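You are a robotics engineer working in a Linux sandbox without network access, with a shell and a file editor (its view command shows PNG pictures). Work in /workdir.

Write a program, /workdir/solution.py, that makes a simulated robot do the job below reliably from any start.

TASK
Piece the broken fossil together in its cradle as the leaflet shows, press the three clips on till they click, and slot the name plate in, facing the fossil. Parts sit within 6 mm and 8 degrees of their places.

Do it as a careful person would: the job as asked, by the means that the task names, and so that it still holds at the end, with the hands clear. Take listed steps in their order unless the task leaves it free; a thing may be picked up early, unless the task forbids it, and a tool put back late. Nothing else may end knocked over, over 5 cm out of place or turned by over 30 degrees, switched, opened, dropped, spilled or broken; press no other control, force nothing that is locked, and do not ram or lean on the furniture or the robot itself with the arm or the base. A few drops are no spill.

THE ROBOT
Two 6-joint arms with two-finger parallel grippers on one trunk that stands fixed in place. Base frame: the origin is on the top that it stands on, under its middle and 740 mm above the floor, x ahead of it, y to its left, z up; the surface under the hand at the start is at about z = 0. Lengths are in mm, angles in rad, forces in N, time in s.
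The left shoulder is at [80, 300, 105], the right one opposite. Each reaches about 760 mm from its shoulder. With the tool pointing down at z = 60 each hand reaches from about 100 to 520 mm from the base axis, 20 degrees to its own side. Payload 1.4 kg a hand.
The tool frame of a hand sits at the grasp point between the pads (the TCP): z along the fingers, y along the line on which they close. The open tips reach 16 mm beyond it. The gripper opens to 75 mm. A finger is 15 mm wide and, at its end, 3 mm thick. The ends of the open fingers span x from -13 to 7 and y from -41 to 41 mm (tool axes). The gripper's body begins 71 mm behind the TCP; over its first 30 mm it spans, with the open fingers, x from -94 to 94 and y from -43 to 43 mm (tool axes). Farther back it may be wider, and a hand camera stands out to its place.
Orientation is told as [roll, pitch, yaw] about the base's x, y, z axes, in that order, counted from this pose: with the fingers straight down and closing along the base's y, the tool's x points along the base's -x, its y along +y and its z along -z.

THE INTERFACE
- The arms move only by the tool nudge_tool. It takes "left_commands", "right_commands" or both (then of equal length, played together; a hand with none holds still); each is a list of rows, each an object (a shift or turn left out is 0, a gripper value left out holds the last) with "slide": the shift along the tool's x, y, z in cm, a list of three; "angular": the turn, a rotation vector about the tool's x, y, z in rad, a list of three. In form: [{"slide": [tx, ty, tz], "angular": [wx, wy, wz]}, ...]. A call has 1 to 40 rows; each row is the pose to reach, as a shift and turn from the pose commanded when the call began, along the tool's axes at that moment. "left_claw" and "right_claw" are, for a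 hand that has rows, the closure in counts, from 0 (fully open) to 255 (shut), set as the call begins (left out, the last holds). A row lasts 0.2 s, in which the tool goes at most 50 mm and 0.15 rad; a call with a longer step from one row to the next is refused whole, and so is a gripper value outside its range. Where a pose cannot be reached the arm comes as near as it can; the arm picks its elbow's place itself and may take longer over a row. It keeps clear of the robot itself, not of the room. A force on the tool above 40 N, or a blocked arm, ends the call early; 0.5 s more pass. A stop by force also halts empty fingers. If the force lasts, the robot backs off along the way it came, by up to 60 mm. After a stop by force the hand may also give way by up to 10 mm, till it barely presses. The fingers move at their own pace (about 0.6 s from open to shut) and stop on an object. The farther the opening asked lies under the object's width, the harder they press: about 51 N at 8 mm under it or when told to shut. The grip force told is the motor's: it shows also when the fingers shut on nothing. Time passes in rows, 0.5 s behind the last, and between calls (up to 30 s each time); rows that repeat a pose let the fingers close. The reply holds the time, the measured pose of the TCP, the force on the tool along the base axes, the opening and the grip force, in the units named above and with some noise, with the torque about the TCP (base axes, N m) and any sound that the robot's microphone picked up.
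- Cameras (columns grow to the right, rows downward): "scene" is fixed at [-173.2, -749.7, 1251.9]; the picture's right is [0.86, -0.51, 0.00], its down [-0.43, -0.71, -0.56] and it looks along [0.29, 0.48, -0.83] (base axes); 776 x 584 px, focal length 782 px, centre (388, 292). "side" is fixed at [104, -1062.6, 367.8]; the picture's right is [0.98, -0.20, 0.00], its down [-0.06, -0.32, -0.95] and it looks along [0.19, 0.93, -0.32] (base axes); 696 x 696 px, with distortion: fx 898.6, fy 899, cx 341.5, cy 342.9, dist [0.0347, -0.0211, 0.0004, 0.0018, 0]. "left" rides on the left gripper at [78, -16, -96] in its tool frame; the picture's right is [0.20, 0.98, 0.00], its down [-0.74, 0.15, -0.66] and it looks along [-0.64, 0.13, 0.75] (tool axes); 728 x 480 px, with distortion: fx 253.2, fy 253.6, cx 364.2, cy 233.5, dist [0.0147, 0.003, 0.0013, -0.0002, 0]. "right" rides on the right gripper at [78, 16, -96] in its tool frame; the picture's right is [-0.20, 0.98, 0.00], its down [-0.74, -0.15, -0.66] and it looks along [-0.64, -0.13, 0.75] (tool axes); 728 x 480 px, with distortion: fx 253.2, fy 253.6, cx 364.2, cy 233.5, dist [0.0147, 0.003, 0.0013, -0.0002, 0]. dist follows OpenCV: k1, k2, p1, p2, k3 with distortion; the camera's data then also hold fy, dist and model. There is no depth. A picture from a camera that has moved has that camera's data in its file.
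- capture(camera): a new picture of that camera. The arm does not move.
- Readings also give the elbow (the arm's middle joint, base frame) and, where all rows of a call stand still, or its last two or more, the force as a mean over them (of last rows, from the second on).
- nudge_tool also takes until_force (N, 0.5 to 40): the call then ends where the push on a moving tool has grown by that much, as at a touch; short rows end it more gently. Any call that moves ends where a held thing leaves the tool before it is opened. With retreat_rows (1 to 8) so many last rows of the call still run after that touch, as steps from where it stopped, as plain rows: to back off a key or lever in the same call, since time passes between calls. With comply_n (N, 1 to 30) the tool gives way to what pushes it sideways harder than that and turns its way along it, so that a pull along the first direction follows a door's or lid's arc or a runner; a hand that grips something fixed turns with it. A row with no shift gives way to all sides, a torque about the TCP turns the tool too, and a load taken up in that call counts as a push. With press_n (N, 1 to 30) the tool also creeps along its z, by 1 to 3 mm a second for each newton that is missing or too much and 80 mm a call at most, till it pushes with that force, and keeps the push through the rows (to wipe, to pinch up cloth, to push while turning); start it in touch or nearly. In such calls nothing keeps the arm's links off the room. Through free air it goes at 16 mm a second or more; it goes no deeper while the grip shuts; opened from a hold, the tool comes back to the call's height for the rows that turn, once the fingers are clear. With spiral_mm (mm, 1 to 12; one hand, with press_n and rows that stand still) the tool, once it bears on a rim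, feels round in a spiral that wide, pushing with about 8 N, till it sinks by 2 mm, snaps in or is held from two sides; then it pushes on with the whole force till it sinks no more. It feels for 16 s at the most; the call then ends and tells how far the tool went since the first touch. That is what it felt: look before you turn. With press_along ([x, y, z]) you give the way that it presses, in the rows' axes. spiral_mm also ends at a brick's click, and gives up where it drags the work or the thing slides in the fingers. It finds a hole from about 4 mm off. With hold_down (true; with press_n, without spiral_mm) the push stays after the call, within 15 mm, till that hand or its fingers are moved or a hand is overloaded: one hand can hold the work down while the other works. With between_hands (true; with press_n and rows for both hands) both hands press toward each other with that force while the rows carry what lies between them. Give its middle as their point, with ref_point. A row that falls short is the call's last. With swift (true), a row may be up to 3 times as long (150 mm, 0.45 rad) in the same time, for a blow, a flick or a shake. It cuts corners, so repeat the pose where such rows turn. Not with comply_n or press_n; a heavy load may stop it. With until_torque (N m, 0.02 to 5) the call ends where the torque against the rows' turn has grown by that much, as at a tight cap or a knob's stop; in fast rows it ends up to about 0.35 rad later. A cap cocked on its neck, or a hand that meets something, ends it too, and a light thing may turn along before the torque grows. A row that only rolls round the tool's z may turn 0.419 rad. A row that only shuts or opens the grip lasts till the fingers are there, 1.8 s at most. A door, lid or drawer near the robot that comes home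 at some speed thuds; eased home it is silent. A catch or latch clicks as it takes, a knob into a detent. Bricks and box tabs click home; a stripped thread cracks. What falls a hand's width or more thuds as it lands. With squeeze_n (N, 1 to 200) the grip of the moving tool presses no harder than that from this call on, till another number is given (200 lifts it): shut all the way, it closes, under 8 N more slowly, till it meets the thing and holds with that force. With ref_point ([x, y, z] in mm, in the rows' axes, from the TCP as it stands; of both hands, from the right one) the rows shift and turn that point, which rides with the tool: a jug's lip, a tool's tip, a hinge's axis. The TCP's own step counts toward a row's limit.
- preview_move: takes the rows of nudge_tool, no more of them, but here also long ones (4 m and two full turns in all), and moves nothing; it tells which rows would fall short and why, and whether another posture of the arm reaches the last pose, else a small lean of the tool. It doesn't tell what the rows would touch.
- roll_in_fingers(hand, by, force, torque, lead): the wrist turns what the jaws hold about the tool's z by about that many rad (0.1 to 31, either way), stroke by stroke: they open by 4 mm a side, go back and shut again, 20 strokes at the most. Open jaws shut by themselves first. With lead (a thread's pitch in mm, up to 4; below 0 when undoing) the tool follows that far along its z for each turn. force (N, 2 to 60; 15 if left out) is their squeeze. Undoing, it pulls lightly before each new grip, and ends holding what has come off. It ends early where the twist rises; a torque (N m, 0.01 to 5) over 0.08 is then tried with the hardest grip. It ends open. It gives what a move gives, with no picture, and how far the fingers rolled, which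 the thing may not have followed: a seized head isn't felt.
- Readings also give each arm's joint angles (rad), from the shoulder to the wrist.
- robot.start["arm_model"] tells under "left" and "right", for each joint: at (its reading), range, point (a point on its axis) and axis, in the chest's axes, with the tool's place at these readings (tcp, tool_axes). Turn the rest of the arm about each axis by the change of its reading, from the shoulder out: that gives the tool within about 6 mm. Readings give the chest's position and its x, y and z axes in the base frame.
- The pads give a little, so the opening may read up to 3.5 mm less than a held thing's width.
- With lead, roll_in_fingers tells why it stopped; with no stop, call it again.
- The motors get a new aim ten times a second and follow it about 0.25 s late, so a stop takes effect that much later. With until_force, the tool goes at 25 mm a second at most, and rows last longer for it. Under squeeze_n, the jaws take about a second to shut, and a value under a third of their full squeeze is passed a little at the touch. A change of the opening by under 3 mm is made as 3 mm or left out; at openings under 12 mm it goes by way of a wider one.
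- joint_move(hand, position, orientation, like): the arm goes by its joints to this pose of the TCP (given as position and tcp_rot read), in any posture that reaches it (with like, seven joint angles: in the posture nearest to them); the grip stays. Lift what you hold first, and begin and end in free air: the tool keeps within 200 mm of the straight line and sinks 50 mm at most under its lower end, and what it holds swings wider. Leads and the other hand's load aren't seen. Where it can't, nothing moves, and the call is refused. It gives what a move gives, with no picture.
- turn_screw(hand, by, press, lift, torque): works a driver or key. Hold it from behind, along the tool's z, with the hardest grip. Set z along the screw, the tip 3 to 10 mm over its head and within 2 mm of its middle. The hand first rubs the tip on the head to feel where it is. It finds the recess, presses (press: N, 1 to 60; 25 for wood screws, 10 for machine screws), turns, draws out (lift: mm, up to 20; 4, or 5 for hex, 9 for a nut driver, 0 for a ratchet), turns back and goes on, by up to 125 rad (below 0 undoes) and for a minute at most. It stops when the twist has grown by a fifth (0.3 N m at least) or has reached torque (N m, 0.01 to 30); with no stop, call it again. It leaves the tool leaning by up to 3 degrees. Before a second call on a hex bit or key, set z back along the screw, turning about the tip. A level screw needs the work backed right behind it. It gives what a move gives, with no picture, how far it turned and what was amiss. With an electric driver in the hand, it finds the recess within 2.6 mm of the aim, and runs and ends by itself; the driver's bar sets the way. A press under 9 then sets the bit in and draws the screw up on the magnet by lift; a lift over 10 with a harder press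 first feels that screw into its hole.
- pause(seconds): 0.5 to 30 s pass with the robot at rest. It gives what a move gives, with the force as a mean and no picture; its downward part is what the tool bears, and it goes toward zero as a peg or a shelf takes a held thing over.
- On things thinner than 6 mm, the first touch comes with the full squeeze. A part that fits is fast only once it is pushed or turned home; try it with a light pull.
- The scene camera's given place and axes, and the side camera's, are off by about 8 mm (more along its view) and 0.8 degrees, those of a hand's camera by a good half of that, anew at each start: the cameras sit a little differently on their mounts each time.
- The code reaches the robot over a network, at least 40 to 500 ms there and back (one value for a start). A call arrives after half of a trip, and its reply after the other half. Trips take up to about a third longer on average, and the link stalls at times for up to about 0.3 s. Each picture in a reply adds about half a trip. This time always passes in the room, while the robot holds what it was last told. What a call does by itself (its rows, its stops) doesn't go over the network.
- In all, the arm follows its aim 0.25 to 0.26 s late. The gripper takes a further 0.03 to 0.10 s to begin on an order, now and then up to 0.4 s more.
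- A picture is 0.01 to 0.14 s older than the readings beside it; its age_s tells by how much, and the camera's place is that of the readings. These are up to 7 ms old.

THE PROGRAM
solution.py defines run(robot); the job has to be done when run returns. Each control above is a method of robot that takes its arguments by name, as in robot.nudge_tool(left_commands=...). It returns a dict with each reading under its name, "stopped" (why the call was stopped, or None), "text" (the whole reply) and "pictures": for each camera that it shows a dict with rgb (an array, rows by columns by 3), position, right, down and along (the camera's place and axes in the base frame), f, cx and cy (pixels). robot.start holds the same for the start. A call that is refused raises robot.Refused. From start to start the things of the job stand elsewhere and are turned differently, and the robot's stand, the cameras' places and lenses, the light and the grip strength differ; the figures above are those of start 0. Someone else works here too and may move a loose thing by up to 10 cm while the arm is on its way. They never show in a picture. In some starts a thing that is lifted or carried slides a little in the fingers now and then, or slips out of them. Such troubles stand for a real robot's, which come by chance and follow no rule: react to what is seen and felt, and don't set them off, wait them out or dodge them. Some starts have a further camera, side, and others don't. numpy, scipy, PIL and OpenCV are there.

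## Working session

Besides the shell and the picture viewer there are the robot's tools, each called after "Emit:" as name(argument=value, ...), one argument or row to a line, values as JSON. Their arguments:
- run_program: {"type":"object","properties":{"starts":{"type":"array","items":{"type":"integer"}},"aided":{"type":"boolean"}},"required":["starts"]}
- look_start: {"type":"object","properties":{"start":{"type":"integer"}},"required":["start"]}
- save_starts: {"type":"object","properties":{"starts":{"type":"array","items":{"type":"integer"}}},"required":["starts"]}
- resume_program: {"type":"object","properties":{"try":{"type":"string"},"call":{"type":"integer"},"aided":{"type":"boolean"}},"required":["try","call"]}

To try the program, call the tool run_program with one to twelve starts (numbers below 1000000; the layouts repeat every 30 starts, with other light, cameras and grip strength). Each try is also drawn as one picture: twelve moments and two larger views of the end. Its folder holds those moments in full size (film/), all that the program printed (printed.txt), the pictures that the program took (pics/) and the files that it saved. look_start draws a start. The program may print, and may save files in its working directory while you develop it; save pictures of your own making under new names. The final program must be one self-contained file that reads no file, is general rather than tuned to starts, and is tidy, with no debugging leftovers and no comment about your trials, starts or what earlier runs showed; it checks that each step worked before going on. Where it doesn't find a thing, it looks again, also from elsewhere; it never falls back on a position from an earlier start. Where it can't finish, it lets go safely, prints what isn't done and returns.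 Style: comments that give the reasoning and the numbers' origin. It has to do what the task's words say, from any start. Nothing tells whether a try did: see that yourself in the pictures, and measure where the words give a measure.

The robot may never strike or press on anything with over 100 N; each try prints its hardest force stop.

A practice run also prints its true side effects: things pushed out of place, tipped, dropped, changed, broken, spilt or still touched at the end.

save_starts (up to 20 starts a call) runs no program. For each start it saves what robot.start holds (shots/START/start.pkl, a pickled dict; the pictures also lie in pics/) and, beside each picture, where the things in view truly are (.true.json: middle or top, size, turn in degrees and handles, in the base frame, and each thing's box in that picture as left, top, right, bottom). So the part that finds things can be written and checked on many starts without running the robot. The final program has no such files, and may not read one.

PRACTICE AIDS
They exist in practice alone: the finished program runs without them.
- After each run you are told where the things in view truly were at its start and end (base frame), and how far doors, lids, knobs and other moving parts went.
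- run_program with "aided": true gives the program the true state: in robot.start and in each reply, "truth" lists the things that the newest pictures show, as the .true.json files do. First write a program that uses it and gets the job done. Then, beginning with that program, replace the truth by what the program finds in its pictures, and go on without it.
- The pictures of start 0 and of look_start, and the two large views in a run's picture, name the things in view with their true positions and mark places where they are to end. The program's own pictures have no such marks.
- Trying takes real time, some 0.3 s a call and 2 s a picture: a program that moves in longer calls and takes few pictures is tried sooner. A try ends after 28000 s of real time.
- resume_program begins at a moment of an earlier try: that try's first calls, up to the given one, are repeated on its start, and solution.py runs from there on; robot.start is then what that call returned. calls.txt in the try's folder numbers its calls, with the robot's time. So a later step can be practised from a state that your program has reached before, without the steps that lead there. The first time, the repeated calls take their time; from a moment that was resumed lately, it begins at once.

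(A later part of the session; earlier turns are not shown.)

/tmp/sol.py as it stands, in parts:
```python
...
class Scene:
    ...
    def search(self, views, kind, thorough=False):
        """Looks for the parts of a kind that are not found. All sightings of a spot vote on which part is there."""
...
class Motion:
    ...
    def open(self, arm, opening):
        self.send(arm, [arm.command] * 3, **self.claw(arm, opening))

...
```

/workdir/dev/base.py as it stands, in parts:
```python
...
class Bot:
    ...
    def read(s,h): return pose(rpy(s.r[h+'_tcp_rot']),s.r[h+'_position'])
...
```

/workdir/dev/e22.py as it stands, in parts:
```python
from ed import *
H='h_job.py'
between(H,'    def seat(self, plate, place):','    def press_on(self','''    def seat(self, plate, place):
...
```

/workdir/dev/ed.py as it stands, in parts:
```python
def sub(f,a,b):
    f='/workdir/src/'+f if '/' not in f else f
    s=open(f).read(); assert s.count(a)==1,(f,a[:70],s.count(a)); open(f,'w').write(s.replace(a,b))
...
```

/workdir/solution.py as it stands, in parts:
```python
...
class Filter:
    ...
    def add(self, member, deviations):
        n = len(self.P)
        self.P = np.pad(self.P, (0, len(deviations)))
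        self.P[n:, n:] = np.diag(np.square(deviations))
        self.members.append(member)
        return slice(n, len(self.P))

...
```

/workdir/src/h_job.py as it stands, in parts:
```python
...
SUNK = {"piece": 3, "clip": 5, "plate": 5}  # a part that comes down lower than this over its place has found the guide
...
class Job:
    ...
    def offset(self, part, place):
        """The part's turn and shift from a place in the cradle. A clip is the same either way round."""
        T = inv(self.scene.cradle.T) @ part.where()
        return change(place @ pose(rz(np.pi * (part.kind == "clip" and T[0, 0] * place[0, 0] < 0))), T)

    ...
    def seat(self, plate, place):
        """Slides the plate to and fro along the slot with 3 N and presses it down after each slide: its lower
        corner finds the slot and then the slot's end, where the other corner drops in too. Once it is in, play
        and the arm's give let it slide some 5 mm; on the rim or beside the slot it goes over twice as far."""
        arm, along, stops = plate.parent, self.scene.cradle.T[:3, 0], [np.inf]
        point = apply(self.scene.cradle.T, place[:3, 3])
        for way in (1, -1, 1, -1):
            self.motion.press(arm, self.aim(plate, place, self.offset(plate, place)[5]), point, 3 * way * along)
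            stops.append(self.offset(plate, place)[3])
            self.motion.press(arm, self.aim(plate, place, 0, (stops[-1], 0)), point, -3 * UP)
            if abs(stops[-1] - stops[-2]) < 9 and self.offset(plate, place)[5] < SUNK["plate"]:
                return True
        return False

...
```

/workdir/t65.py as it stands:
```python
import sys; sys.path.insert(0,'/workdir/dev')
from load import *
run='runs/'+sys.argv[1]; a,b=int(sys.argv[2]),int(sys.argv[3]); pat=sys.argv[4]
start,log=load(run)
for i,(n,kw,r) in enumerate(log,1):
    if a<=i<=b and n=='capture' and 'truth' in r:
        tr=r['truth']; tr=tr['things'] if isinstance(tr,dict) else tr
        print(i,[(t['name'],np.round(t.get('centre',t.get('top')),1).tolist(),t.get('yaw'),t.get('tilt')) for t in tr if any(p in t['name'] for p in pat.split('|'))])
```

```bash
cd /workdir && cat > t90.py <<'EOF'
import re,sys,numpy as np
for d in sys.argv[1:]:
    print(d); row=''
    for l in open('runs/'+d+'/trace.txt'):
        if 'CYCLE' in l or 'setback' in l: print('  ',l.strip()[:70])
        m=re.search(r' hop \[.*?\]\[(.*?)\]',l)
        if m: row='%s hop [%s]'%(l.split()[0],m.group(1)); k=0
        m=re.search(r'press \[(.*?)\] miss \[(.*?)\]',l)
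        if m:
            v=np.array(m.group(2).split(),float); F=np.array(m.group(1).split(),float)
            row+=' %.1f'%(v[:2]@F[:2]/3) if k%2==0 else '/z%.1f'%v[2]; k+=1
        if 'SEAT' in l: print('     ',row,l.split()[-1])
EOF
python t90.py 027_start100 | head -70; python t90.py 027_start76 | head -36; python t90.py 027_start97 | head -8
```

```text
027_start100
   34 PRINT CYCLE 0 [0.0, 0.0, 0.0, 0.0, 0.0, 0.0]
      51 hop [1.7 0.7 7.8] 15.6/z7.7 16.3/z8.3 11.7/z8.4 16.3/z8.3 False
      60 hop [-0.8 1.9 8.3] 8.7/z8.4 17.5/z8.0 11.3/z8.2 17.1/z7.9 False
      70 hop [-1.1 2.0 8.0] 12.4/z8.5 16.3/z8.1 9.8/z8.2 16.9/z8.2 False
      79 hop [-0.6 -0.3 8.4] 14.3/z7.7 16.7/z8.2 12.4/z8.3 17.7/z8.1 False
      88 hop [1.3 1.5 8.2] 10.8/z8.1 17.0/z8.1 12.3/z8.1 16.1/z8.1 False
      97 hop [-0.9 0.7 7.9] 10.4/z8.0 17.5/z7.9 11.5/z8.2 16.5/z7.6 False
      107 hop [-0.1 -1.2 0.7] 1.7/z-1.1 2.3/z-1.1 True
   127 PRINT CYCLE 1 [0.0, -0.01, 0.0, 1.32, -1.95, 2.28]
      134 hop [0.1 0.6 10.9] 13.7/z10.7 15.9/z10.2 12.7/z10.5 14.6/z10.2 False
      143 hop [0.3 1.5 10.5] 15.4/z10.9 16.9/z10.6 10.9/z10.8 18.3/z10.6 False
      153 hop [-0.5 1.0 10.9] 12.2/z11.0 17.7/z10.4 11.8/z10.7 17.1/z10.6 False
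      162 hop [-0.6 1.0 10.7] 12.2/z10.7 17.8/z10.2 12.4/z10.8 15.5/z10.5 False
      171 hop [0.8 1.1 10.8] 10.4/z10.6 15.7/z10.1 12.3/z10.6 16.8/z10.2 False
      180 hop [-1.1 -0.2 10.6] 10.7/z10.8 14.9/z10.9 11.8/z10.5 16.5/z10.2 False
      190 hop [-0.0 -0.7 10.6] 14.6/z10.0 17.7/z10.4 12.2/z10.7 17.2/z10.2 False
      199 hop [-0.1 0.3 10.7] 14.8/z10.7 17.2/z10.2 11.7/z10.5 16.7/z10.6 False
      208 hop [-1.3 -1.6 10.1] 13.6/z9.7 16.6/z10.3 10.5/z10.7 17.5/z10.2 False
      217 hop [2.5 -0.1 10.8] 10.9/z10.5 17.3/z10.0 13.6/z10.3 17.6/z10.2 False
      227 hop [0.0 2.2 10.1] 8.8/z10.3 16.9/z9.8 10.7/z10.3 17.8/z10.2 False
      236 hop [-1.2 -1.9 10.2] 14.8/z9.7 16.8/z10.0 11.4/z10.2 18.0/z10.1 False
      245 hop [1.5 1.6 10.3] 9.8/z10.0 17.9/z10.0 10.7/z10.2 17.3/z9.8 False
      254 hop [-1.2 0.6 10.2] 11.8/z10.7 18.7/z10.0 10.5/z10.3 18.6/z10.4 False
      264 hop [0.7 -2.1 10.5] 16.3/z9.8 17.5/z10.3 11.1/z10.3 16.9/z10.0 False
      273 hop [-0.1 2.8 10.5] 9.4/z10.2 18.5/z10.2 11.6/z10.5 18.1/z10.1 False
      282 hop [-2.7 -1.9 10.2] 12.0/z9.8 16.0/z9.8 11.9/z10.4 18.1/z10.1 False
      291 hop [2.4 -0.5 10.5] 15.9/z9.7 16.9/z9.9 9.9/z10.4 15.5/z10.3 False
      301 hop [-1.3 -0.4 10.6] 14.8/z9.2 16.4/z10.3 9.9/z10.5 17.9/z10.2 False
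      310 hop [-2.4 -1.7 9.9] 12.5/z9.4 16.2/z10.1 11.9/z10.4 17.8/z10.0 False
      319 hop [1.3 0.9 10.2] 9.3/z10.6 19.2/z9.9 10.2/z10.2 18.6/z10.2 False
      328 hop [-2.2 -1.2 10.0] 11.8/z9.5 16.6/z10.0 11.9/z10.4 17.9/z9.8 False
      338 hop [3.2 -1.8 9.8] 14.2/z9.5 19.3/z10.1 10.7/z10.0 17.4/z9.8 False
   346 PRINT setback the name plate does not go in
      355 hop [0.4 1.1 1.1] 19.6/z-2.7 17.9/z-3.5 14.3/z-3.0 18.2/z-2.8 False
      365 hop [-0.9 -0.9 -0.5] 20.0/z-2.7 17.5/z-3.8 13.8/z-2.6 17.7/z-3.7 False
      375 hop [-0.3 1.9 1.8] 19.6/z-2.3 18.5/z-3.0 16.7/z-2.7 19.2/z-3.7 False
      385 hop [-0.3 -1.1 1.2] 18.7/z-2.8 18.2/z-3.4 14.1/z-2.9 18.5/z-2.9 False
      395 hop [0.5 0.3 0.5] 17.2/z-2.4 17.9/z-3.4 14.4/z-2.5 18.5/z-3.4 False
      405 hop [-1.0 -1.0 0.2] 19.7/z-2.7 18.7/z-3.6 14.2/z-2.8 18.8/z-3.6 False
      415 hop [1.8 -1.2 1.0] 18.3/z-2.6 -1.5/z-4.5 14.4/z-4.0 -1.4/z-4.1 False
      425 hop [2.2 -1.0 -0.2] 16.4/z-2.6 18.6/z-3.7 10.3/z-2.9 16.5/z-3.7 False
      435 hop [-2.7 0.7 0.4] 18.6/z-2.4 19.9/z-3.7 13.9/z-2.2 20.0/z-3.0 False
      445 hop [1.9 -0.3 0.9] 20.1/z-2.5 19.1/z-3.6 12.2/z-2.6 17.5/z-3.8 False
      455 hop [-1.3 1.9 -0.3] 19.1/z-2.0 16.5/z-3.5 8.6/z-2.8 16.8/z-3.5 False
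      465 hop [-2.6 -2.0 1.0] 19.0/z-2.4 18.0/z-3.3 11.1/z-2.7 18.4/z-3.7 False
      475 hop [1.4 1.9 -0.3] 13.0/z-2.2 19.0/z-3.6 10.3/z-2.8 -1.6/z-3.7 False
      485 hop [-2.0 -1.5 0.7] 21.7/z-2.0 17.3/z-3.6 11.7/z-2.4 -1.6/z-4.1 False
      495 hop [2.5 -2.6 0.7] 19.2/z-2.2 17.6/z-3.5 8.8/z-2.7 18.1/z-3.4 False
      505 hop [-1.3 3.4 0.4] 15.7/z-2.1 18.7/z-3.3 11.6/z-2.3 18.7/z-3.3 False
      515 hop [-3.1 -1.1 0.8] 19.8/z-2.0 18.5/z-3.4 8.8/z-2.5 -0.7/z-3.4 False
      525 hop [2.2 -1.8 -1.1] 16.0/z-4.0 -1.1/z-4.4 5.5/z-4.4 True
   547 PRINT CYCLE 2 [0.0, -0.04, 0.0, 3.92, -1.11, 1.62]
      556 hop [-1.2 -1.3 8.8] 6.3/z3.0 -1.5/z3.0 True
   576 PRINT CYCLE 3 [0.0, -0.1, 0.0, 0.0, 0.0, -2.0] noseat
      583 hop [1.0 0.1 3.4] True
      606 hop [0.5 -0.0 7.6] 2.9/z0.1 1.1/z-0.2 True
   626 PRINT CYCLE 4 [0.0, -0.05, 0.0, -2.92, -0.16, -1.2]
      634 hop [0.6 0.5 9.6] 17.5/z8.2 14.8/z6.3 0.7/z1.2 4.5/z0.7 True
   658 PRINT CYCLE 5 [0.0, 0.0, 0.0, -0.77, -1.79, 2.04]
      665 hop [1.3 1.0 10.8] 18.8/z11.0 9.1/z10.5 17.9/z11.1 12.6/z10.4 False
      674 hop [0.2 1.7 10.7] 18.4/z11.6 11.4/z10.9 16.3/z11.0 6.7/z10.9 False
      684 hop [-0.8 1.4 11.1] 21.2/z11.1 8.5/z10.5 17.6/z10.8 4.6/z10.5 False
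      693 hop [-0.9 -1.7 2.2] 1.4/z2.6 3.0/z2.1 True
027_start76
   34 PRINT CYCLE 0 [0.0, 0.0, 0.0, 0.0, 0.0, 0.0]
      51 hop [-0.2 -0.3 0.4] 3.1/z-0.4 2.1/z-0.5 True
   72 PRINT CYCLE 1 [0.0, 0.02, 0.0, -3.65, -0.31, 1.53]
      79 hop [0.7 -1.6 9.6] 11.7/z9.5 14.3/z10.4 13.6/z9.4 14.2/z10.3 False
      88 hop [-2.5 -3.2 14.2] 12.4/z15.0 14.0/z14.7 13.6/z13.6 12.7/z14.5 False
      98 hop [-2.2 -2.1 14.3] 11.4/z13.7 13.2/z14.6 13.0/z13.6 13.8/z14.6 False
      107 hop [-0.6 -0.7 14.2] 15.4/z13.6 14.6/z14.4 13.4/z13.9 14.6/z14.2 False
      116 hop [1.6 -0.8 14.2] 13.8/z13.6 13.7/z14.3 13.2/z13.6 14.1/z14.3 False
      125 hop [-2.0 -0.0 6.1] -0.1/z5.7 5.7/z5.9 -0.5/z5.8 5.7/z6.2 False
      135 hop [-1.4 -0.0 5.8] -0.1/z5.7 5.7/z6.1 -0.2/z5.7 5.5/z5.9 False
      144 hop [-1.2 0.5 5.9] 0.1/z5.6 5.3/z6.0 -0.3/z5.8 5.2/z5.8 False
      153 hop [-1.1 0.4 5.9] 0.1/z5.8 5.1/z6.1 -0.2/z6.0 4.8/z5.9 False
      162 hop [-0.6 0.3 6.0] -0.9/z5.4 6.3/z5.7 -0.8/z5.5 6.0/z5.7 False
      172 hop [-1.6 0.4 6.0] -0.5/z5.6 5.7/z5.7 -0.6/z5.6 5.5/z5.8 False
      181 hop [-1.4 -0.1 6.1] -0.1/z5.3 5.4/z5.9 -0.3/z5.6 5.5/z5.9 False
      190 hop [-0.9 0.5 6.2] 0.3/z5.4 5.3/z5.8 0.2/z5.7 5.3/z5.7 False
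      199 hop [-0.9 0.4 5.7] -0.9/z5.5 6.2/z5.8 -0.6/z5.4 5.7/z5.8 False
      209 hop [-1.3 0.0 6.3] -0.3/z5.7 5.8/z5.9 -0.5/z5.7 5.7/z6.2 False
      218 hop [-0.8 0.5 6.0] -0.1/z5.5 5.7/z6.0 -0.2/z5.4 5.3/z5.9 False
      227 hop [-0.9 0.5 6.2] 0.1/z5.8 5.3/z6.2 -0.2/z5.8 5.4/z6.2 False
      236 hop [-0.1 0.6 6.7] -0.8/z5.5 6.7/z5.5 -1.1/z5.4 6.3/z5.8 False
      246 hop [-1.4 0.3 6.0] -0.6/z5.2 5.7/z5.7 -0.1/z5.5 5.7/z5.7 False
      255 hop [-1.0 0.2 6.0] 0.1/z5.4 5.4/z5.6 -0.3/z5.8 5.3/z5.5 False
      264 hop [-0.3 0.9 6.7] 0.4/z5.6 4.9/z5.7 0.1/z5.7 4.8/z5.8 False
      273 hop [-0.4 0.9 6.0] -0.8/z5.5 6.2/z5.4 -0.8/z5.7 5.9/z5.6 False
      283 hop [-0.6 0.1 6.5] -0.1/z5.5 5.8/z5.6 -0.2/z5.5 5.2/z5.7 False
   291 PRINT setback the name plate does not go in
      302 hop [-1.0 -0.5 13.7] 11.7/z12.9 13.7/z13.4 0.8/z5.3 4.2/z5.1 False
      311 hop [-0.5 -0.8 5.6] 0.3/z4.9 5.0/z5.0 True
   335 PRINT CYCLE 2 [0.0, 0.04, 0.0, 3.25, -0.05, -2.76]
      343 hop [0.9 -1.6 7.3] 13.5/z7.6 13.8/z6.7 15.6/z7.3 1.1/z-1.2 False
      352 hop [1.1 0.7 -0.2] 3.6/z-1.7 0.5/z-1.4 True
   374 PRINT CYCLE 3 [0.0, 0.1, 0.0, 0.0, 0.0, -2.0] noseat
      382 hop [0.5 -0.1 3.9] True
      408 hop [0.4 -0.3 0.6] 1.5/z0.9 2.8/z0.6 True
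027_start97
   34 PRINT CYCLE 0 [0.0, 0.0, 0.0, 0.0, 0.0, 0.0]
      50 hop [-0.2 0.6 7.9] 12.5/z7.0 15.7/z7.6 7.8/z7.9 16.2/z7.8 False
      59 hop [-3.5 -0.7 8.2] 13.5/z7.6 17.0/z7.4 7.6/z7.9 15.6/z7.9 False
      69 hop [-2.5 0.2 8.4] 1.4/z-0.2 4.1/z-0.4 True
   89 PRINT CYCLE 1 [0.0, 0.05, 0.0, 0.49, -0.62, -1.44]
      97 hop [0.8 -0.2 5.5] 15.6/z5.6 3.6/z-0.1 2.2/z-0.2 True
   119 PRINT CYCLE 2 [0.0, -0.0, 0.0, 2.2, 1.03, 2.4]
```

```bash
cd /workdir && awk '$1>=338 && $1<=357' runs/027_start100/trace.txt | grep -v "END\|press" | cut -c1-150;  python t65.py 027_start100 126 540 'name plate|cradle' | cut -c1-200 | awk 'NR<6 || NR>9' | head -14; awk '$1>=126 && $1<=134' runs/027_start100/trace.txt | cut -c1-150
```

```text
338     hop [0.5 -0.5 0.0][3.2 -1.8 9.8] F [0.8 0.6 8.2]
346   SEAT False
346 PRINT setback the name plate does not go in
346 STEP ('home', 'right', '2.4', '[-0.01 -0.00 -1.00]', '[-1.2 2.0 40.5]', '[287 -162 26]', 'tilt 0', 'daring', 0)
346 INSERT name plate
349     see name pla True 0.21 0.69 L198 [0.2 1.1 -0.0][4.7 0.3 -14.4] inhand [0.2 1.1 -0.1][4.7 0.3 -14.4]
349     see cradle True 0.81 0.81 L2686 [-0.1 0.1 -0.1][-0.2 -0.8 0.3] 
349   OFFSET [1.0 0.7 0.3][3.7 3.0 32.8]
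351     settle miss [-1.0 -0.1 -0.4] [-0 -2 4 -1 3 2]
352     see cradle True 0.81 0.81 L2701 [-0.0 0.0 0.0][-0.2 0.4 -0.2] 
352   OFFSET [0.1 0.2 0.0][-0.9 -0.5 20.9]
353     settle miss [0.3 0.7 -0.1] [2 0 -0 -3 -0 1]
354     see cradle True 0.79 0.79 L2789 [-0.0 -0.0 -0.0][0.2 0.0 0.1] 
354   OFFSET [0.1 -0.1 0.2][0.2 0.8 12.9]
355     hop [0.2 -0.2 0.2][0.4 1.1 1.1] F [-0.2 -0.4 0.4]
356     see cradle True 0.77 0.78 L2657 [0.0 -0.0 0.0][-0.1 -0.0 -0.0] 
356   OFFSET [0.2 -0.2 0.2][0.5 1.1 1.2]
127 [('fossil cradle', [285.0, -215.0, 18.0], -4.0, 0), ('name plate', [289.0, -160.0, 95.0], -4.0, 0)]
129 [('fossil cradle', [285.0, -215.0, 18.0], -4.0, 0), ('name plate', [290.0, -160.0, 96.0], -4.0, 0)]
131 [('fossil cradle', [285.0, -215.0, 18.0], -4.0, 0), ('name plate', [288.0, -157.0, 68.0], -3.0, 1)]
133 [('fossil cradle', [285.0, -215.0, 18.0], -4.0, 0), ('name plate', [287.0, -158.0, 60.0], -4.0, 1)]
144 [('fossil cradle', [285.0, -215.0, 18.0], -4.0, 0), ('name plate', [288.0, -157.0, 58.0], -4.0, 0)]
329 [('fossil cradle', [285.0, -215.0, 18.0], -4.0, 0), ('name plate', [286.0, -159.0, 58.0], -4.0, 0)]
349 [('fossil cradle', [285.0, -215.0, 18.0], -4.0, 0), ('name plate', [287.0, -156.0, 95.0], -3.0, 1)]
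352 [('fossil cradle', [285.0, -215.0, 18.0], -4.0, 0), ('name plate', [282.0, -159.0, 82.0], -4.0, 1)]
354 [('fossil cradle', [285.0, -215.0, 18.0], -4.0, 0), ('name plate', [283.0, -157.0, 75.0], -3.0, 1)]
356 [('fossil cradle', [285.0, -215.0, 18.0], -4.0, 0), ('name plate', [283.0, -157.0, 63.0], -3.0, 1)]
366 [('fossil cradle', [285.0, -215.0, 18.0], -4.0, 0), ('name plate', [282.0, -159.0, 61.0], -4.0, 1)]
376 [('fossil cradle', [285.0, -215.0, 18.0], -4.0, 0), ('name plate', [283.0, -156.0, 64.0], -3.0, 1)]
386 [('fossil cradle', [285.0, -215.0, 18.0], -4.0, 0), ('name plate', [282.0, -159.0, 63.0], -4.0, 1)]
396 [('fossil cradle', [285.0, -215.0, 18.0], -4.0, 0), ('name plate', [283.0, -158.0, 62.0], -4.0, 1)]
127     see name pla True 0.62 0.64 L259 [0.0 0.0 -0.5][0.2 -0.0 0.1] inhand [0.0 0.0 -0.5][0.1 -0.0 0.1]
127 PRINT CYCLE 1 [0.0, -0.01, 0.0, 1.32, -1.95, 2.28] 
127 STEP ('home', 'right', '0.4', '[-0.00 -0.00 -1.00]', '[0.0 0.0 42.8]', '[287 -162 26]', 'tilt 0', 'daring', 0)
127 INSERT name plate
129     see name pla True 0.63 0.63 L254 [0.0 -0.3 -0.1][0.2 0.0 -0.0] inhand [0.0 -0.3 -0.1][0.2 0.0 -0.0]
129     see cradle True 0.82 0.83 L2520 [-0.0 0.2 0.1][-0.8 0.0 -0.1] 
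129   OFFSET [0.3 -0.2 -0.3][0.2 0.5 47.8]
130     settle miss [0.2 1.0 -0.0] [4 4 -5 2 -1 -2]
131     see cradle True 0.79 0.78 L2723 [-0.0 -0.0 -0.1][0.3 0.0 0.1] 
131   OFFSET [-0.1 0.1 0.2][-0.3 1.0 20.9]
132     settle miss [-0.9 -0.0 -0.0] [-0 -1 2 1 2 -2]
133     see cradle True 0.77 0.77 L2684 [0.0 -0.0 0.0][-0.1 -0.1 -0.1] 
133   OFFSET [0.0 0.2 -0.1][-0.9 0.0 13.0]
134     hop [0.4 -0.7 -0.1][0.1 0.6 10.9] F [0.8 0.4 7.3]
```

```bash
cd /workdir && cat > dev/e23.py <<'EOF'
from ed import *
H='h_job.py'
sub(H,'''            if abs(stops[-1] - stops[-2]) < 9 and self.offset(plate, place)[5] < SUNK["plate"]:''','''            if abs(stops[-1] - stops[-2]) < 8.5:''')
EOF
cd dev && python e23.py && cd .. && python dev/build.py && awk 'length>120{print FILENAME": "FNR": "length}' solution.py; python -m pyflakes solution.py 2>/dev/null | head; cat src/a_geometry.py | sed -n 60,170p; cat src/b_shapes.py
```

```text
2288 lines
solution.py: 210: 122
solution.py: 406: 123
solution.py: 880: 121
solution.py: 932: 121
solution.py: 1103: 122
solution.py: 1104: 122
solution.py: 1205: 124
solution.py: 1264: 122
solution.py: 1277: 121
solution.py: 1282: 121
solution.py: 1418: 121
solution.py: 1473: 123
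solution.py: 1516: 121
solution.py: 1577: 121
solution.py: 1583: 124
solution.py: 1625: 121
solution.py: 1729: 123
solution.py: 2193: 123

def apply(T, points):
    return np.asarray(points, float) @ T[:3, :3].T + T[:3, 3]


def turn(v):
    return cv2.Rodrigues(np.array(v, float))[0]


def turn_vector(R):
    return cv2.Rodrigues(np.ascontiguousarray(R))[0].ravel()


def delta(x):
    return pose(turn(x[:3]), x[3:6])


def change(A, B):
    """The 6-vector x for which A @ delta(x) = B."""
    D = inv(A) @ B
    return np.concatenate([turn_vector(D[:3, :3]), D[:3, 3]])


def adjoint(T):
    """Carries a small change from the axes of T into those of its parent."""
    x, y, z = T[:3, 3]
    A = np.zeros((6, 6))
    A[:3, :3] = A[3:, 3:] = T[:3, :3]
    A[3:, :3] = np.array([[0, -z, y], [z, 0, -x], [-y, x, 0]]) @ T[:3, :3]
    return A


def unit(v):
    return v / (np.linalg.norm(v, axis=-1, keepdims=True) + 1e-12)


def spread(turns, shifts):
    """A pose's covariance from its standard deviations (one number or three of each kind)."""
    return np.diag(np.concatenate([np.ones(3) * turns, np.ones(3) * shifts]) ** 2)


# ----------------------------------------------------------------------------------- kinematics

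# Link sizes and joint ranges are those of robot.start["arm_model"], with the joints counted so that
# all are 0 with the upper arm upright, the forearm level and the fingers down. The elbow's range is
# cut short of its full stretch.
SIDES = {"left": 1, "right": -1}
UPPER_ARM, FOREARM, WRIST = 264.0, np.array([245.0, 0.0, 60.0]), 74.0
WRIST_TO_TCP = np.array([44.0, 0.0, 166.3])
LOWEST = np.array([-2.58, -1.535, -0.95, -3.106, -1.535, -2.059])
HIGHEST = np.array([2.58, 2.059, 1.483, -0.035, 1.535, 2.059])


def spare_travel(a):
    return np.minimum(a - LOWEST, HIGHEST - a).min()


def arm_foot(side):
    return np.array([60.0, 300.0 * side, 105.0])


def linkage(side, a):
    """The tool's pose, and a point on each joint's axis and that axis, at the joint angles a."""
    foot, R = arm_foot(side), rz(a[0])
    across = R[:, 1]
    shoulder = foot + 20 * R[:, 0]
    elbow = shoulder + UPPER_ARM * (R @ ry(a[1]))[:, 2]
    wrist = elbow + R @ ry(a[1] + a[2]) @ FOREARM
    R = R @ ry(a[1] + a[2] + a[3])
    knuckle = wrist - WRIST * R[:, 2]
    S = R @ rx(a[4]) @ rz(a[5]) @ DOWN
    return (pose(S, knuckle + S @ WRIST_TO_TCP), np.array([foot, shoulder, elbow, wrist, knuckle, knuckle]),
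            np.array([UP, across, across, across, R[:, 0], -S[:, 2]]))


def jacobian(T, points, axes):
    """How the tool's pose changes with each joint."""
    return np.hstack([axes @ T[:3, :3], np.cross(axes, T[:3, 3] - points) @ T[:3, :3]]).T


def joint_angles(side, T):
    """The joint angles for a tool pose, elbow up, whatever their ranges. Too far a pose stretches the elbow."""
    w = T[:3, 3] - T[:3, :3] @ WRIST_TO_TCP - arm_foot(side)
    base = math.atan2(w[1], w[0])
    M = rz(-base) @ T[:3, :3] @ DOWN
    pitch = math.atan2(M[0, 2], M[2, 2])
    x, z = math.hypot(w[0], w[1]) - 20 + WRIST * math.sin(pitch), w[2] + WRIST * math.cos(pitch)
    d = math.hypot(x, z)
    c = (UPPER_ARM ** 2 + d * d - FOREARM @ FOREARM) / (2 * UPPER_ARM * d)
    shoulder = math.atan2(x, z) - math.acos(max(-1, min(1, c)))
    fore = (math.atan2(UPPER_ARM * math.cos(shoulder) - z, x - UPPER_ARM * math.sin(shoulder))
            + math.atan2(FOREARM[2], FOREARM[0]))
    return np.array([base, shoulder, fore - shoulder, pitch - fore, math.asin(max(-1, min(1, -M[1, 2]))),
                     math.atan2(M[1, 0], M[1, 1])])


# Rough masses (kg) of upper arm, forearm, wrist, knuckle and hand, and which of them each joint bears.
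BORNE = np.array([1.4, 1.0, 0.45, 0.35, 0.8]) * np.triu(np.ones((6, 5)), -1)


def weight_torques(T, points, axes):
    """The torque (N m) that the arm's own weight puts on each joint."""
    centres = np.vstack([(points[1:4] + points[2:5]) / 2, points[4], apply(T, [-35, 0, -105])])
    lever = BORNE @ centres - BORNE.sum(1)[:, None] * points
    return 9.81e-3 * (lever[:, 0] * axes[:, 1] - lever[:, 1] * axes[:, 0])


# --------------------------------------------------------------------------------------- shapes

# Colours as the hand cameras see them in plain light; only their ratios are used.
TABLE, LINEN, RIM, WOOD = (140, 138, 128), (190, 168, 125), (175, 125, 80), (165, 110, 65)
FELT, BRASS, STEEL = (125, 45, 48), (200, 150, 45), (48, 44, 42)
STONE, GREY, WHITE, SHADOW = (40, 37, 34), (78, 76, 80), (195, 190, 182), (38, 27, 20)


def solid(bottom, top, colour, shade=0.55, smooth=False, faces=None):
    """A convex solid between two polygons. Faces 0 and 1 are these, and the sides follow. Upright
    faces are darker by `shade`; the sides of a smooth solid show as edges only in its outline."""
    n = len(bottom)
    corners = np.array(list(bottom) + list(top), float)
    rings = [list(range(n)), list(range(n, 2 * n))] + [[i, (i + 1) % n, n + (i + 1) % n, n + i] for i in range(n)]
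    middles = np.array([corners[r].mean(0) for r in rings])
    normals = unit(np.array([np.cross(corners[r] - m, np.roll(corners[r], -1, 0) - m).sum(0)
                             for r, m in zip(rings, middles)]))
    normals *= np.sign((normals * (middles - corners.mean(0))).sum(1))[:, None]
    colours = np.outer(shade + (1 - shade) * np.clip(normals[:, 2], 0, 1), colour)
    for face, own in (faces or {}).items():
        colours[face] = own
    edges = []  # two corners, two faces, smooth or not
    for i in range(n):
        j = (i + 1) % n
        edges += [(i, j, 0, 2 + i, 0), (n + i, n + j, 1, 2 + i, 0), (i, n + i, 2 + i, 2 + (i - 1) % n, smooth)]
    return corners, normals, (normals * middles).sum(1), colours, np.array(edges, int)


def slab(outline, z0, z1, colour, **looks):
    return solid([(x, y, z0) for x, y in outline], [(x, y, z1) for x, y in outline], colour, **looks)


def box(x0, x1, y0, y1, z0, z1, colour, **looks):
    return slab([(x0, y0), (x1, y0), (x1, y1), (x0, y1)], z0, z1, colour, **looks)


def rod(x, y, radius, z0, z1, colour, sides=12, **looks):
    a = np.arange(sides) * 2 * np.pi / sides
    return slab(np.c_[x + radius * np.cos(a), y + radius * np.sin(a)], z0, z1, colour, smooth=True, **looks)


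def frame(x, y, inner, outer, z0, z1, colour, inside=None):
    """Four walls round (x, y), from the inner half sizes to the outer ones. A narrow slot has a dark inside."""
    solids = [] if inside is None else [box(x - inner[0], x + inner[0], y - inner[1], y + inner[1], z0, z0 + 0.1, inside)]
    for s in (1, -1):
        solids.append(box(x - inner[0], x + inner[0], y + s * inner[1], y + s * outer[1], z0, z1, colour,
                          faces=inside and {2: inside}))
        solids.append(box(x + s * inner[0], x + s * outer[0], y - outer[1], y + outer[1], z0, z1, colour,
                          faces=inside and {5: inside}))
    return solids


class Shape:
    """A union of convex solids, with points every `step` mm along its edges."""

    def __init__(self, solids, step):
        self.hulls = [s[0] for s in solids]
        self.corners, self.normals, self.levels, self.colours = (np.concatenate([s[k] for s in solids])
                                                                 for k in range(4))
        counts = [len(s[1]) for s in solids]
        self.first = np.cumsum([0] + counts[:-1])
        self.owner = np.repeat(np.arange(len(solids)), counts)
        firsts = np.cumsum([0] + [len(h) for h in self.hulls])
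        edges = np.concatenate([s[4] + [c, c, f, f, 0] for s, c, f in zip(solids, firsts, self.first)])
        start = self.corners[edges[:, 0]]
        along = self.corners[edges[:, 1]] - start
        parts = np.maximum(1, (np.linalg.norm(along, axis=1) / step).astype(int))
        e = np.repeat(np.arange(len(edges)), parts)
        self.points = start[e] + along[e] * np.concatenate([(np.arange(n) + 0.5) / n for n in parts])[:, None]
        self.steps = (along / parts[:, None])[e]
        self.faces, self.smooth = edges[e, 2:4], edges[e, 4] > 0
        self.skin = np.vstack([self.corners, self.points[::max(1, round(3 / step))]])
        self.low, self.high = self.corners.min(0), self.corners.max(0)
        self.centre, self.radius = (self.low + self.high) / 2, np.linalg.norm(self.high - self.low) / 2

    def cast(self, eye, rays):
        """Where rays from the eye first meet the shape (in ray lengths, inf if not), and on which face."""
        depth, face = np.full(len(rays), np.inf), np.zeros(len(rays), int)
        with np.errstate(divide="ignore", invalid="ignore"):
            a, b = (self.low - eye) / rays, (self.high - eye) / rays
            near = np.minimum(a, b).max(1) <= np.maximum(a, b).min(1)
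            if near.any():
                slope = (rays[near] @ self.normals.T).astype(np.float32)
                t = (self.levels - self.normals @ eye).astype(np.float32) / slope
                enter = np.where(slope < 0, t, np.float32(0))
                first = np.maximum.reduceat(enter, self.first, 1)
                last = np.minimum.reduceat(np.where(slope >= 0, t, np.float32(1e6)), self.first, 1)
                first = np.where((first < last) & (first > 0), first, np.inf)
                depth[near] = first.min(1)
                face[near] = np.where(self.owner == first.argmin(1)[:, None], enter, -1).argmax(1)
        return depth, face

    def distance(self, points, limit):
        """How near the points come to the shape (below 0 if inside), told up to `limit`."""
        points = points[((points > self.low - limit) & (points < self.high + limit)).all(1)]
        if not len(points):
            return limit
        return min(limit, np.maximum.reduceat(points @ self.normals.T - self.levels, self.first, 1).min())


def clearance(a, Ta, b, Tb, limit):
    """The gap between two placed shapes, told up to `limit`."""
    D = inv(Tb) @ Ta
    if np.linalg.norm(apply(D, a.centre) - b.centre) > a.radius + b.radius + limit:
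        return limit
    return min(b.distance(apply(D, a.skin), limit), a.distance(apply(inv(D), b.skin), limit))


# All sizes below were measured on the things themselves with the hand cameras.
# The cradle's frame: origin on the table under its middle, x toward the wide end, y toward the slot.
DECK, TROUGH_Y, TROUGH_END, TROUGH_DEPTH = 26.0, -8.0, 140.5, 5.0
STUDS_X, STUD_Y, STUD_HEIGHT = (93.0, 0.0, -93.0), 38.0, 6.0
SLOT_Y, SLOT_DEPTH = 55.0, 9.0
BOARD_HALF, BOARD_FLOOR = (109.8, 129.8), 9.0
STAND_AT = (50.0, 95.0, BOARD_FLOOR)  # the plate's stand on its board
TAPER = 13 / 280


def half_width(x):
    """The fossil's half width at x along the trough."""
    return 17.76 + TAPER * x


# The pieces, from the narrow end: where each one's middle belongs, its length along the centre line,
# and the slopes dx/dy of the ten cuts.
PIECE_X = (-123.7, -93.5, -62.6, -32.0, -1.3, 30.6, 62.3, 93.5, 123.8)
PIECE_LENGTH = (32.1, 27.4, 33.6, 26.6, 34.0, 28.9, 33.7, 27.9, 31.9)
CUTS = (0.0, 0.411, -0.300, 0.120, 0.420, -0.200, 0.246, -0.319, 0.095, 0.0)
# Across the top, in half widths: the black bevel begins, the white border begins, the centre lines.
BEVEL, BORDER, CENTRE_LINES = 0.851, 0.758, (0.134, 0.048)
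# Where the white arcs cross the centre line.
SEPTA = (-139.7, -131, -121.7, -112.5, -102.7, -93, -82.7, -71.7, -60.7, -50, -38.7, -26, -13, -0.7, 13.5, 27.7,
         42, 56.7, 72, 88.7, 105.2, 122, 139.7)


def piece_shape(k):
    """Origin under the middle, x toward the wide end. The sides are upright for the first 14 mm."""
    half = [(1, 0), (1, 14)] + [(f, 20.85 - 2.02 * f * f) for f in (BEVEL, BORDER, *CENTRE_LINES)]
    ends = []
    for x, slope in ((-PIECE_LENGTH[k] / 2, CUTS[k]), (PIECE_LENGTH[k] / 2, CUTS[k + 1])):
        section = [(f * half_width(PIECE_X[k] + x) / (1 - f * TAPER * slope), z)
                   for f, z in half + [(-f, z) for f, z in half[::-1]]]
        ends.append([(x + y * slope, y, z) for y, z in section])
    return Shape([solid(*ends, STONE, shade=1, faces=dict(zip(range(4, 11), itertools.cycle((WHITE, GREY)))))], 1.5)


def cradle_shape():
    def level(x, y, z):
        return [(-x, -y, z), (x, -y, z), (x, y, z), (-x, y, z)]

    end, y, top = TROUGH_END, TROUGH_Y, DECK + 4.9
    narrow, wide, rim = 12.34, 24.92, 4.6  # the trough's inner half widths, and its rim's width
    felt = [(0.6 - end, y - narrow + 1), (end - 0.6, y - wide + 1), (end - 0.6, y + wide - 1),
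            (0.6 - end, y + narrow - 1)]
    solids = [box(-157, 157, -65.2, 65.2, 0, DECK - 0.8, WOOD, shade=0.8),
              solid(level(157, 65.2, DECK - 0.8), level(156.2, 64.4, DECK), WOOD, shade=0.8),
              slab(felt, DECK, DECK + 0.3, FELT),
              box(-end - 7.5, -end, y - narrow - rim, y + narrow + rim, DECK, top, WOOD),
              box(end, end + 7.5, y - wide - rim, y + wide + rim, DECK, top, WOOD)]
    for s in (1, -1):
        solids.append(slab([(-end, y + s * narrow), (end, y + s * wide), (end, y + s * (wide + rim)),
                            (-end, y + s * (narrow + rim))], DECK, top, WOOD))
        solids += [rod(x, y + s * STUD_Y, 2.4, DECK, DECK + STUD_HEIGHT, (130, 80, 20), sides=8, shade=0.9,
                       faces={1: (220, 180, 80)}) for x in STUDS_X]
    return Shape(solids + frame(0, SLOT_Y, (35.7, 3), (40.5, 7.1), DECK, DECK + SLOT_DEPTH, WOOD, SHADOW), 3.5)


@functools.lru_cache(None)
def hand_shape(opening, side):
    """Fingers, their base plates, the rails, the motor, the camera and the wrist, in the tool's frame."""
    def section(s, z, x0, x1, y0, y1):
        return [(x, s * (opening / 2 + y), z) for x, y in ((x1, y0), (x1, y1), (x0, y1), (x0, y0))]

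    solids = []
    for s in (1, -1):
        cuts = [section(s, 16, -6, 6.5, 0, 3), section(s, -12, -30, 6.5, 0.6, 7.6), section(s, -52, -62, 6.5, 3, 25)]
        solids += [solid(a, b, STEEL) for a, b in zip(cuts, cuts[1:])]
        solids.append(solid(section(s, -52, -92, 6.5, 3, 27), section(s, -68, -92, 6.5, 3, 27), STEEL))
    y = -16 * side
    return Shape(solids + [box(-94, 6, -43, 43, -101, -68, STEEL), box(-80, -8, -36, 36, -200, -101, STEEL),
                           box(-8, 80, y - 10, y + 10, -130, -116, STEEL),
                           solid([(94, y - 21, -83), (94, y + 21, -83), (63, y + 21, -111), (63, y - 21, -111)],
                                 [(109, y - 21, -101), (109, y + 21, -101), (78, y + 21, -129), (78, y - 21, -129)],
                                 STEEL)], 7)


def finger_shape(opening):
    """The fingers as their own camera sees them."""
    solids = []
    for s in (1, -1):
        cuts = [[(x, s * (opening / 2 + y), z) for x, y in ((x1, y0), (x1, y1), (x0, y1), (x0, y0))]
                for z, x0, x1, y0, y1 in ((14.8, -5.4, 6.4, -0.1, 2.7), (-12.3, -29.7, 6.4, 0.7, 7.6),
                                          (-46.3, -55, 5.7, 2.9, 22.6))]
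        solids += [solid(a, b, STEEL, shade=1) for a, b in zip(cuts, cuts[1:])]
    return Shape(solids, 1.5)


CRADLE = cradle_shape()
PIECES = [piece_shape(k) for k in range(9)]
BOARD = Shape([box(-BOARD_HALF[0], BOARD_HALF[0], -BOARD_HALF[1], BOARD_HALF[1], 0, BOARD_FLOOR, RIM, faces={1: LINEN})]
              + frame(0, 0, np.subtract(BOARD_HALF, 5), BOARD_HALF, BOARD_FLOOR, 11.9, RIM), 5)
STAND = Shape(frame(0, 0, (35.9, 2.7), (40.4, 7), 0, 8.7, (120, 80, 50), SHADOW), 2)
# The clip's origin lies between the ends of its legs, with y along the bar.
CLIP = Shape([box(-5.05, 5.05, -43, 43, 23.8, 31.8, BRASS, shade=0.7)]
             + [rod(0, y, 5.2, 0, 23.8, BRASS, shade=0.7) for y in (STUD_Y, -STUD_Y)], 1.5)
# The plate's origin lies under its middle, with x along it; the print faces -y.
PLATE = Shape([box(-34.7, 34.7, -1.9, 1.9, 0, 45.8, (55, 52, 50), faces={2: (200, 195, 180)})], 1.5)
```

```bash
cd /workdir && awk 'length>120{print FILENAME":"FNR": "$0}' src/*.py; sed -n 1,20p src/h_job.py | head -0; python - <<'EOF'
import ast,re
s=open('/workdir/solution.py').read()
t=ast.parse(s)
names=set()
for n in ast.walk(t):
    if isinstance(n,(ast.FunctionDef,ast.ClassDef)): names.add(n.name)
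for n in t.body:
    if isinstance(n,ast.Assign):
        for x in ast.walk(n):
            if isinstance(x,ast.Name) and isinstance(x.ctx,ast.Store): names.add(x.id)
for n in sorted(names):
    if len(re.findall(r'\b'+n+r'\b',s))<2: print('unused',n)
for a in set(re.findall(r'self\.(\w+)',s)):
    if len(re.findall(r'\.'+a+r'\b',s))<2 and 'def '+a not in s: print('attr once',a)
EOF
```

```text
src/b_shapes.py:46:     solids = [] if inside is None else [box(x - inner[0], x + inner[0], y - inner[1], y + inner[1], z0, z0 + 0.1, inside)]
src/c_vision.py:33:         bent = np.stack([x * g + 2 * p1 * x * y + p2 * (r + 2 * x * x), y * g + p1 * (r + 2 * y * y) + 2 * p2 * x * y], -1)
src/e_scene.py:162:         S = spread((0.004, 0.004, yaw), (sideways, sideways, 0.25)) if level else spread(max(yaw, 0.1), max(sideways, 4))
src/e_scene.py:214:         return bool(fit.quality >= SEEN) if self.in_sight(view, thing, fit) and not ABSENT < fit.quality < SEEN else None
src/e_scene.py:385:         known, limit, places = [t for t in self.found() if t not in [self.cradle, *self.boards]], self.far_limit(part), []
src/e_scene.py:386:         spots = [spot for view in self.replay(views) for spot in self.blobs(view, self.colour_map(view, part.kind, known))
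src/e_scene.py:487:         grounds, fresh, hues = [t for t in [self.cradle, *self.boards] if t.T is not None], copy.copy(view), self.hues(view)
src/e_scene.py:546:         if score > (0.6 if part is self.plate else SEEN):  # the plate's edges are crisp, and the leaflet is full of boxes
src/e_scene.py:559:         if fit.quality < (SHADED if part.kind == "plate" or part.kind == "piece" and part.where()[2, 2] < 0.8 else SEEN):
src/e_scene.py:564:             rivals = self.sightings(view, part.kind, others, near=apply(view.arm.camera()[0] @ fit.T, part.shape.centre))
src/f_planning.py:125:         """Like `raised`, by as much as brings the corners (tool's frame) to carrying height. Leaning takes some back."""
src/f_planning.py:180:             tried.append(min(free(a + (b - a) * s) for a, b in zip([start] + route, route) for s in np.arange(1, 11) / 10))
src/f_planning.py:223:         postures = [raised(arm, T @ grip.G, h, lean) for h in (0, 14, 30)] + [self.above(arm, T @ grip.G, lean, corners)]
src/f_planning.py:284:             if giver.arm is taker.arm or a @ b > 0.6 or clearance(hands[0], giver.grip.G, hands[1], taker.grip.G, 6) < 5:
src/f_planning.py:290:                 postures = [(h.arm, h.arm.solve(T @ h.grip.G @ shift(0, 0, -back), 0.12)) for h in pair for back in (0, 50)]
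src/f_planning.py:332:             ends = sorted((h for goal in goals for h in self.holds(part, goal, lean, (1,), final)), key=lambda h: h.cost)
src/g_motion.py:89:             postures = [raised(arm, T, h, 0) or raised(arm, T, h, 0.4) for h in (min(12, height), min(30, height), height)]
src/h_job.py:441:                     doubts.pop(other) if other.kind == "piece" and scene.shows(view, other) else doubts[other].append(view)
```

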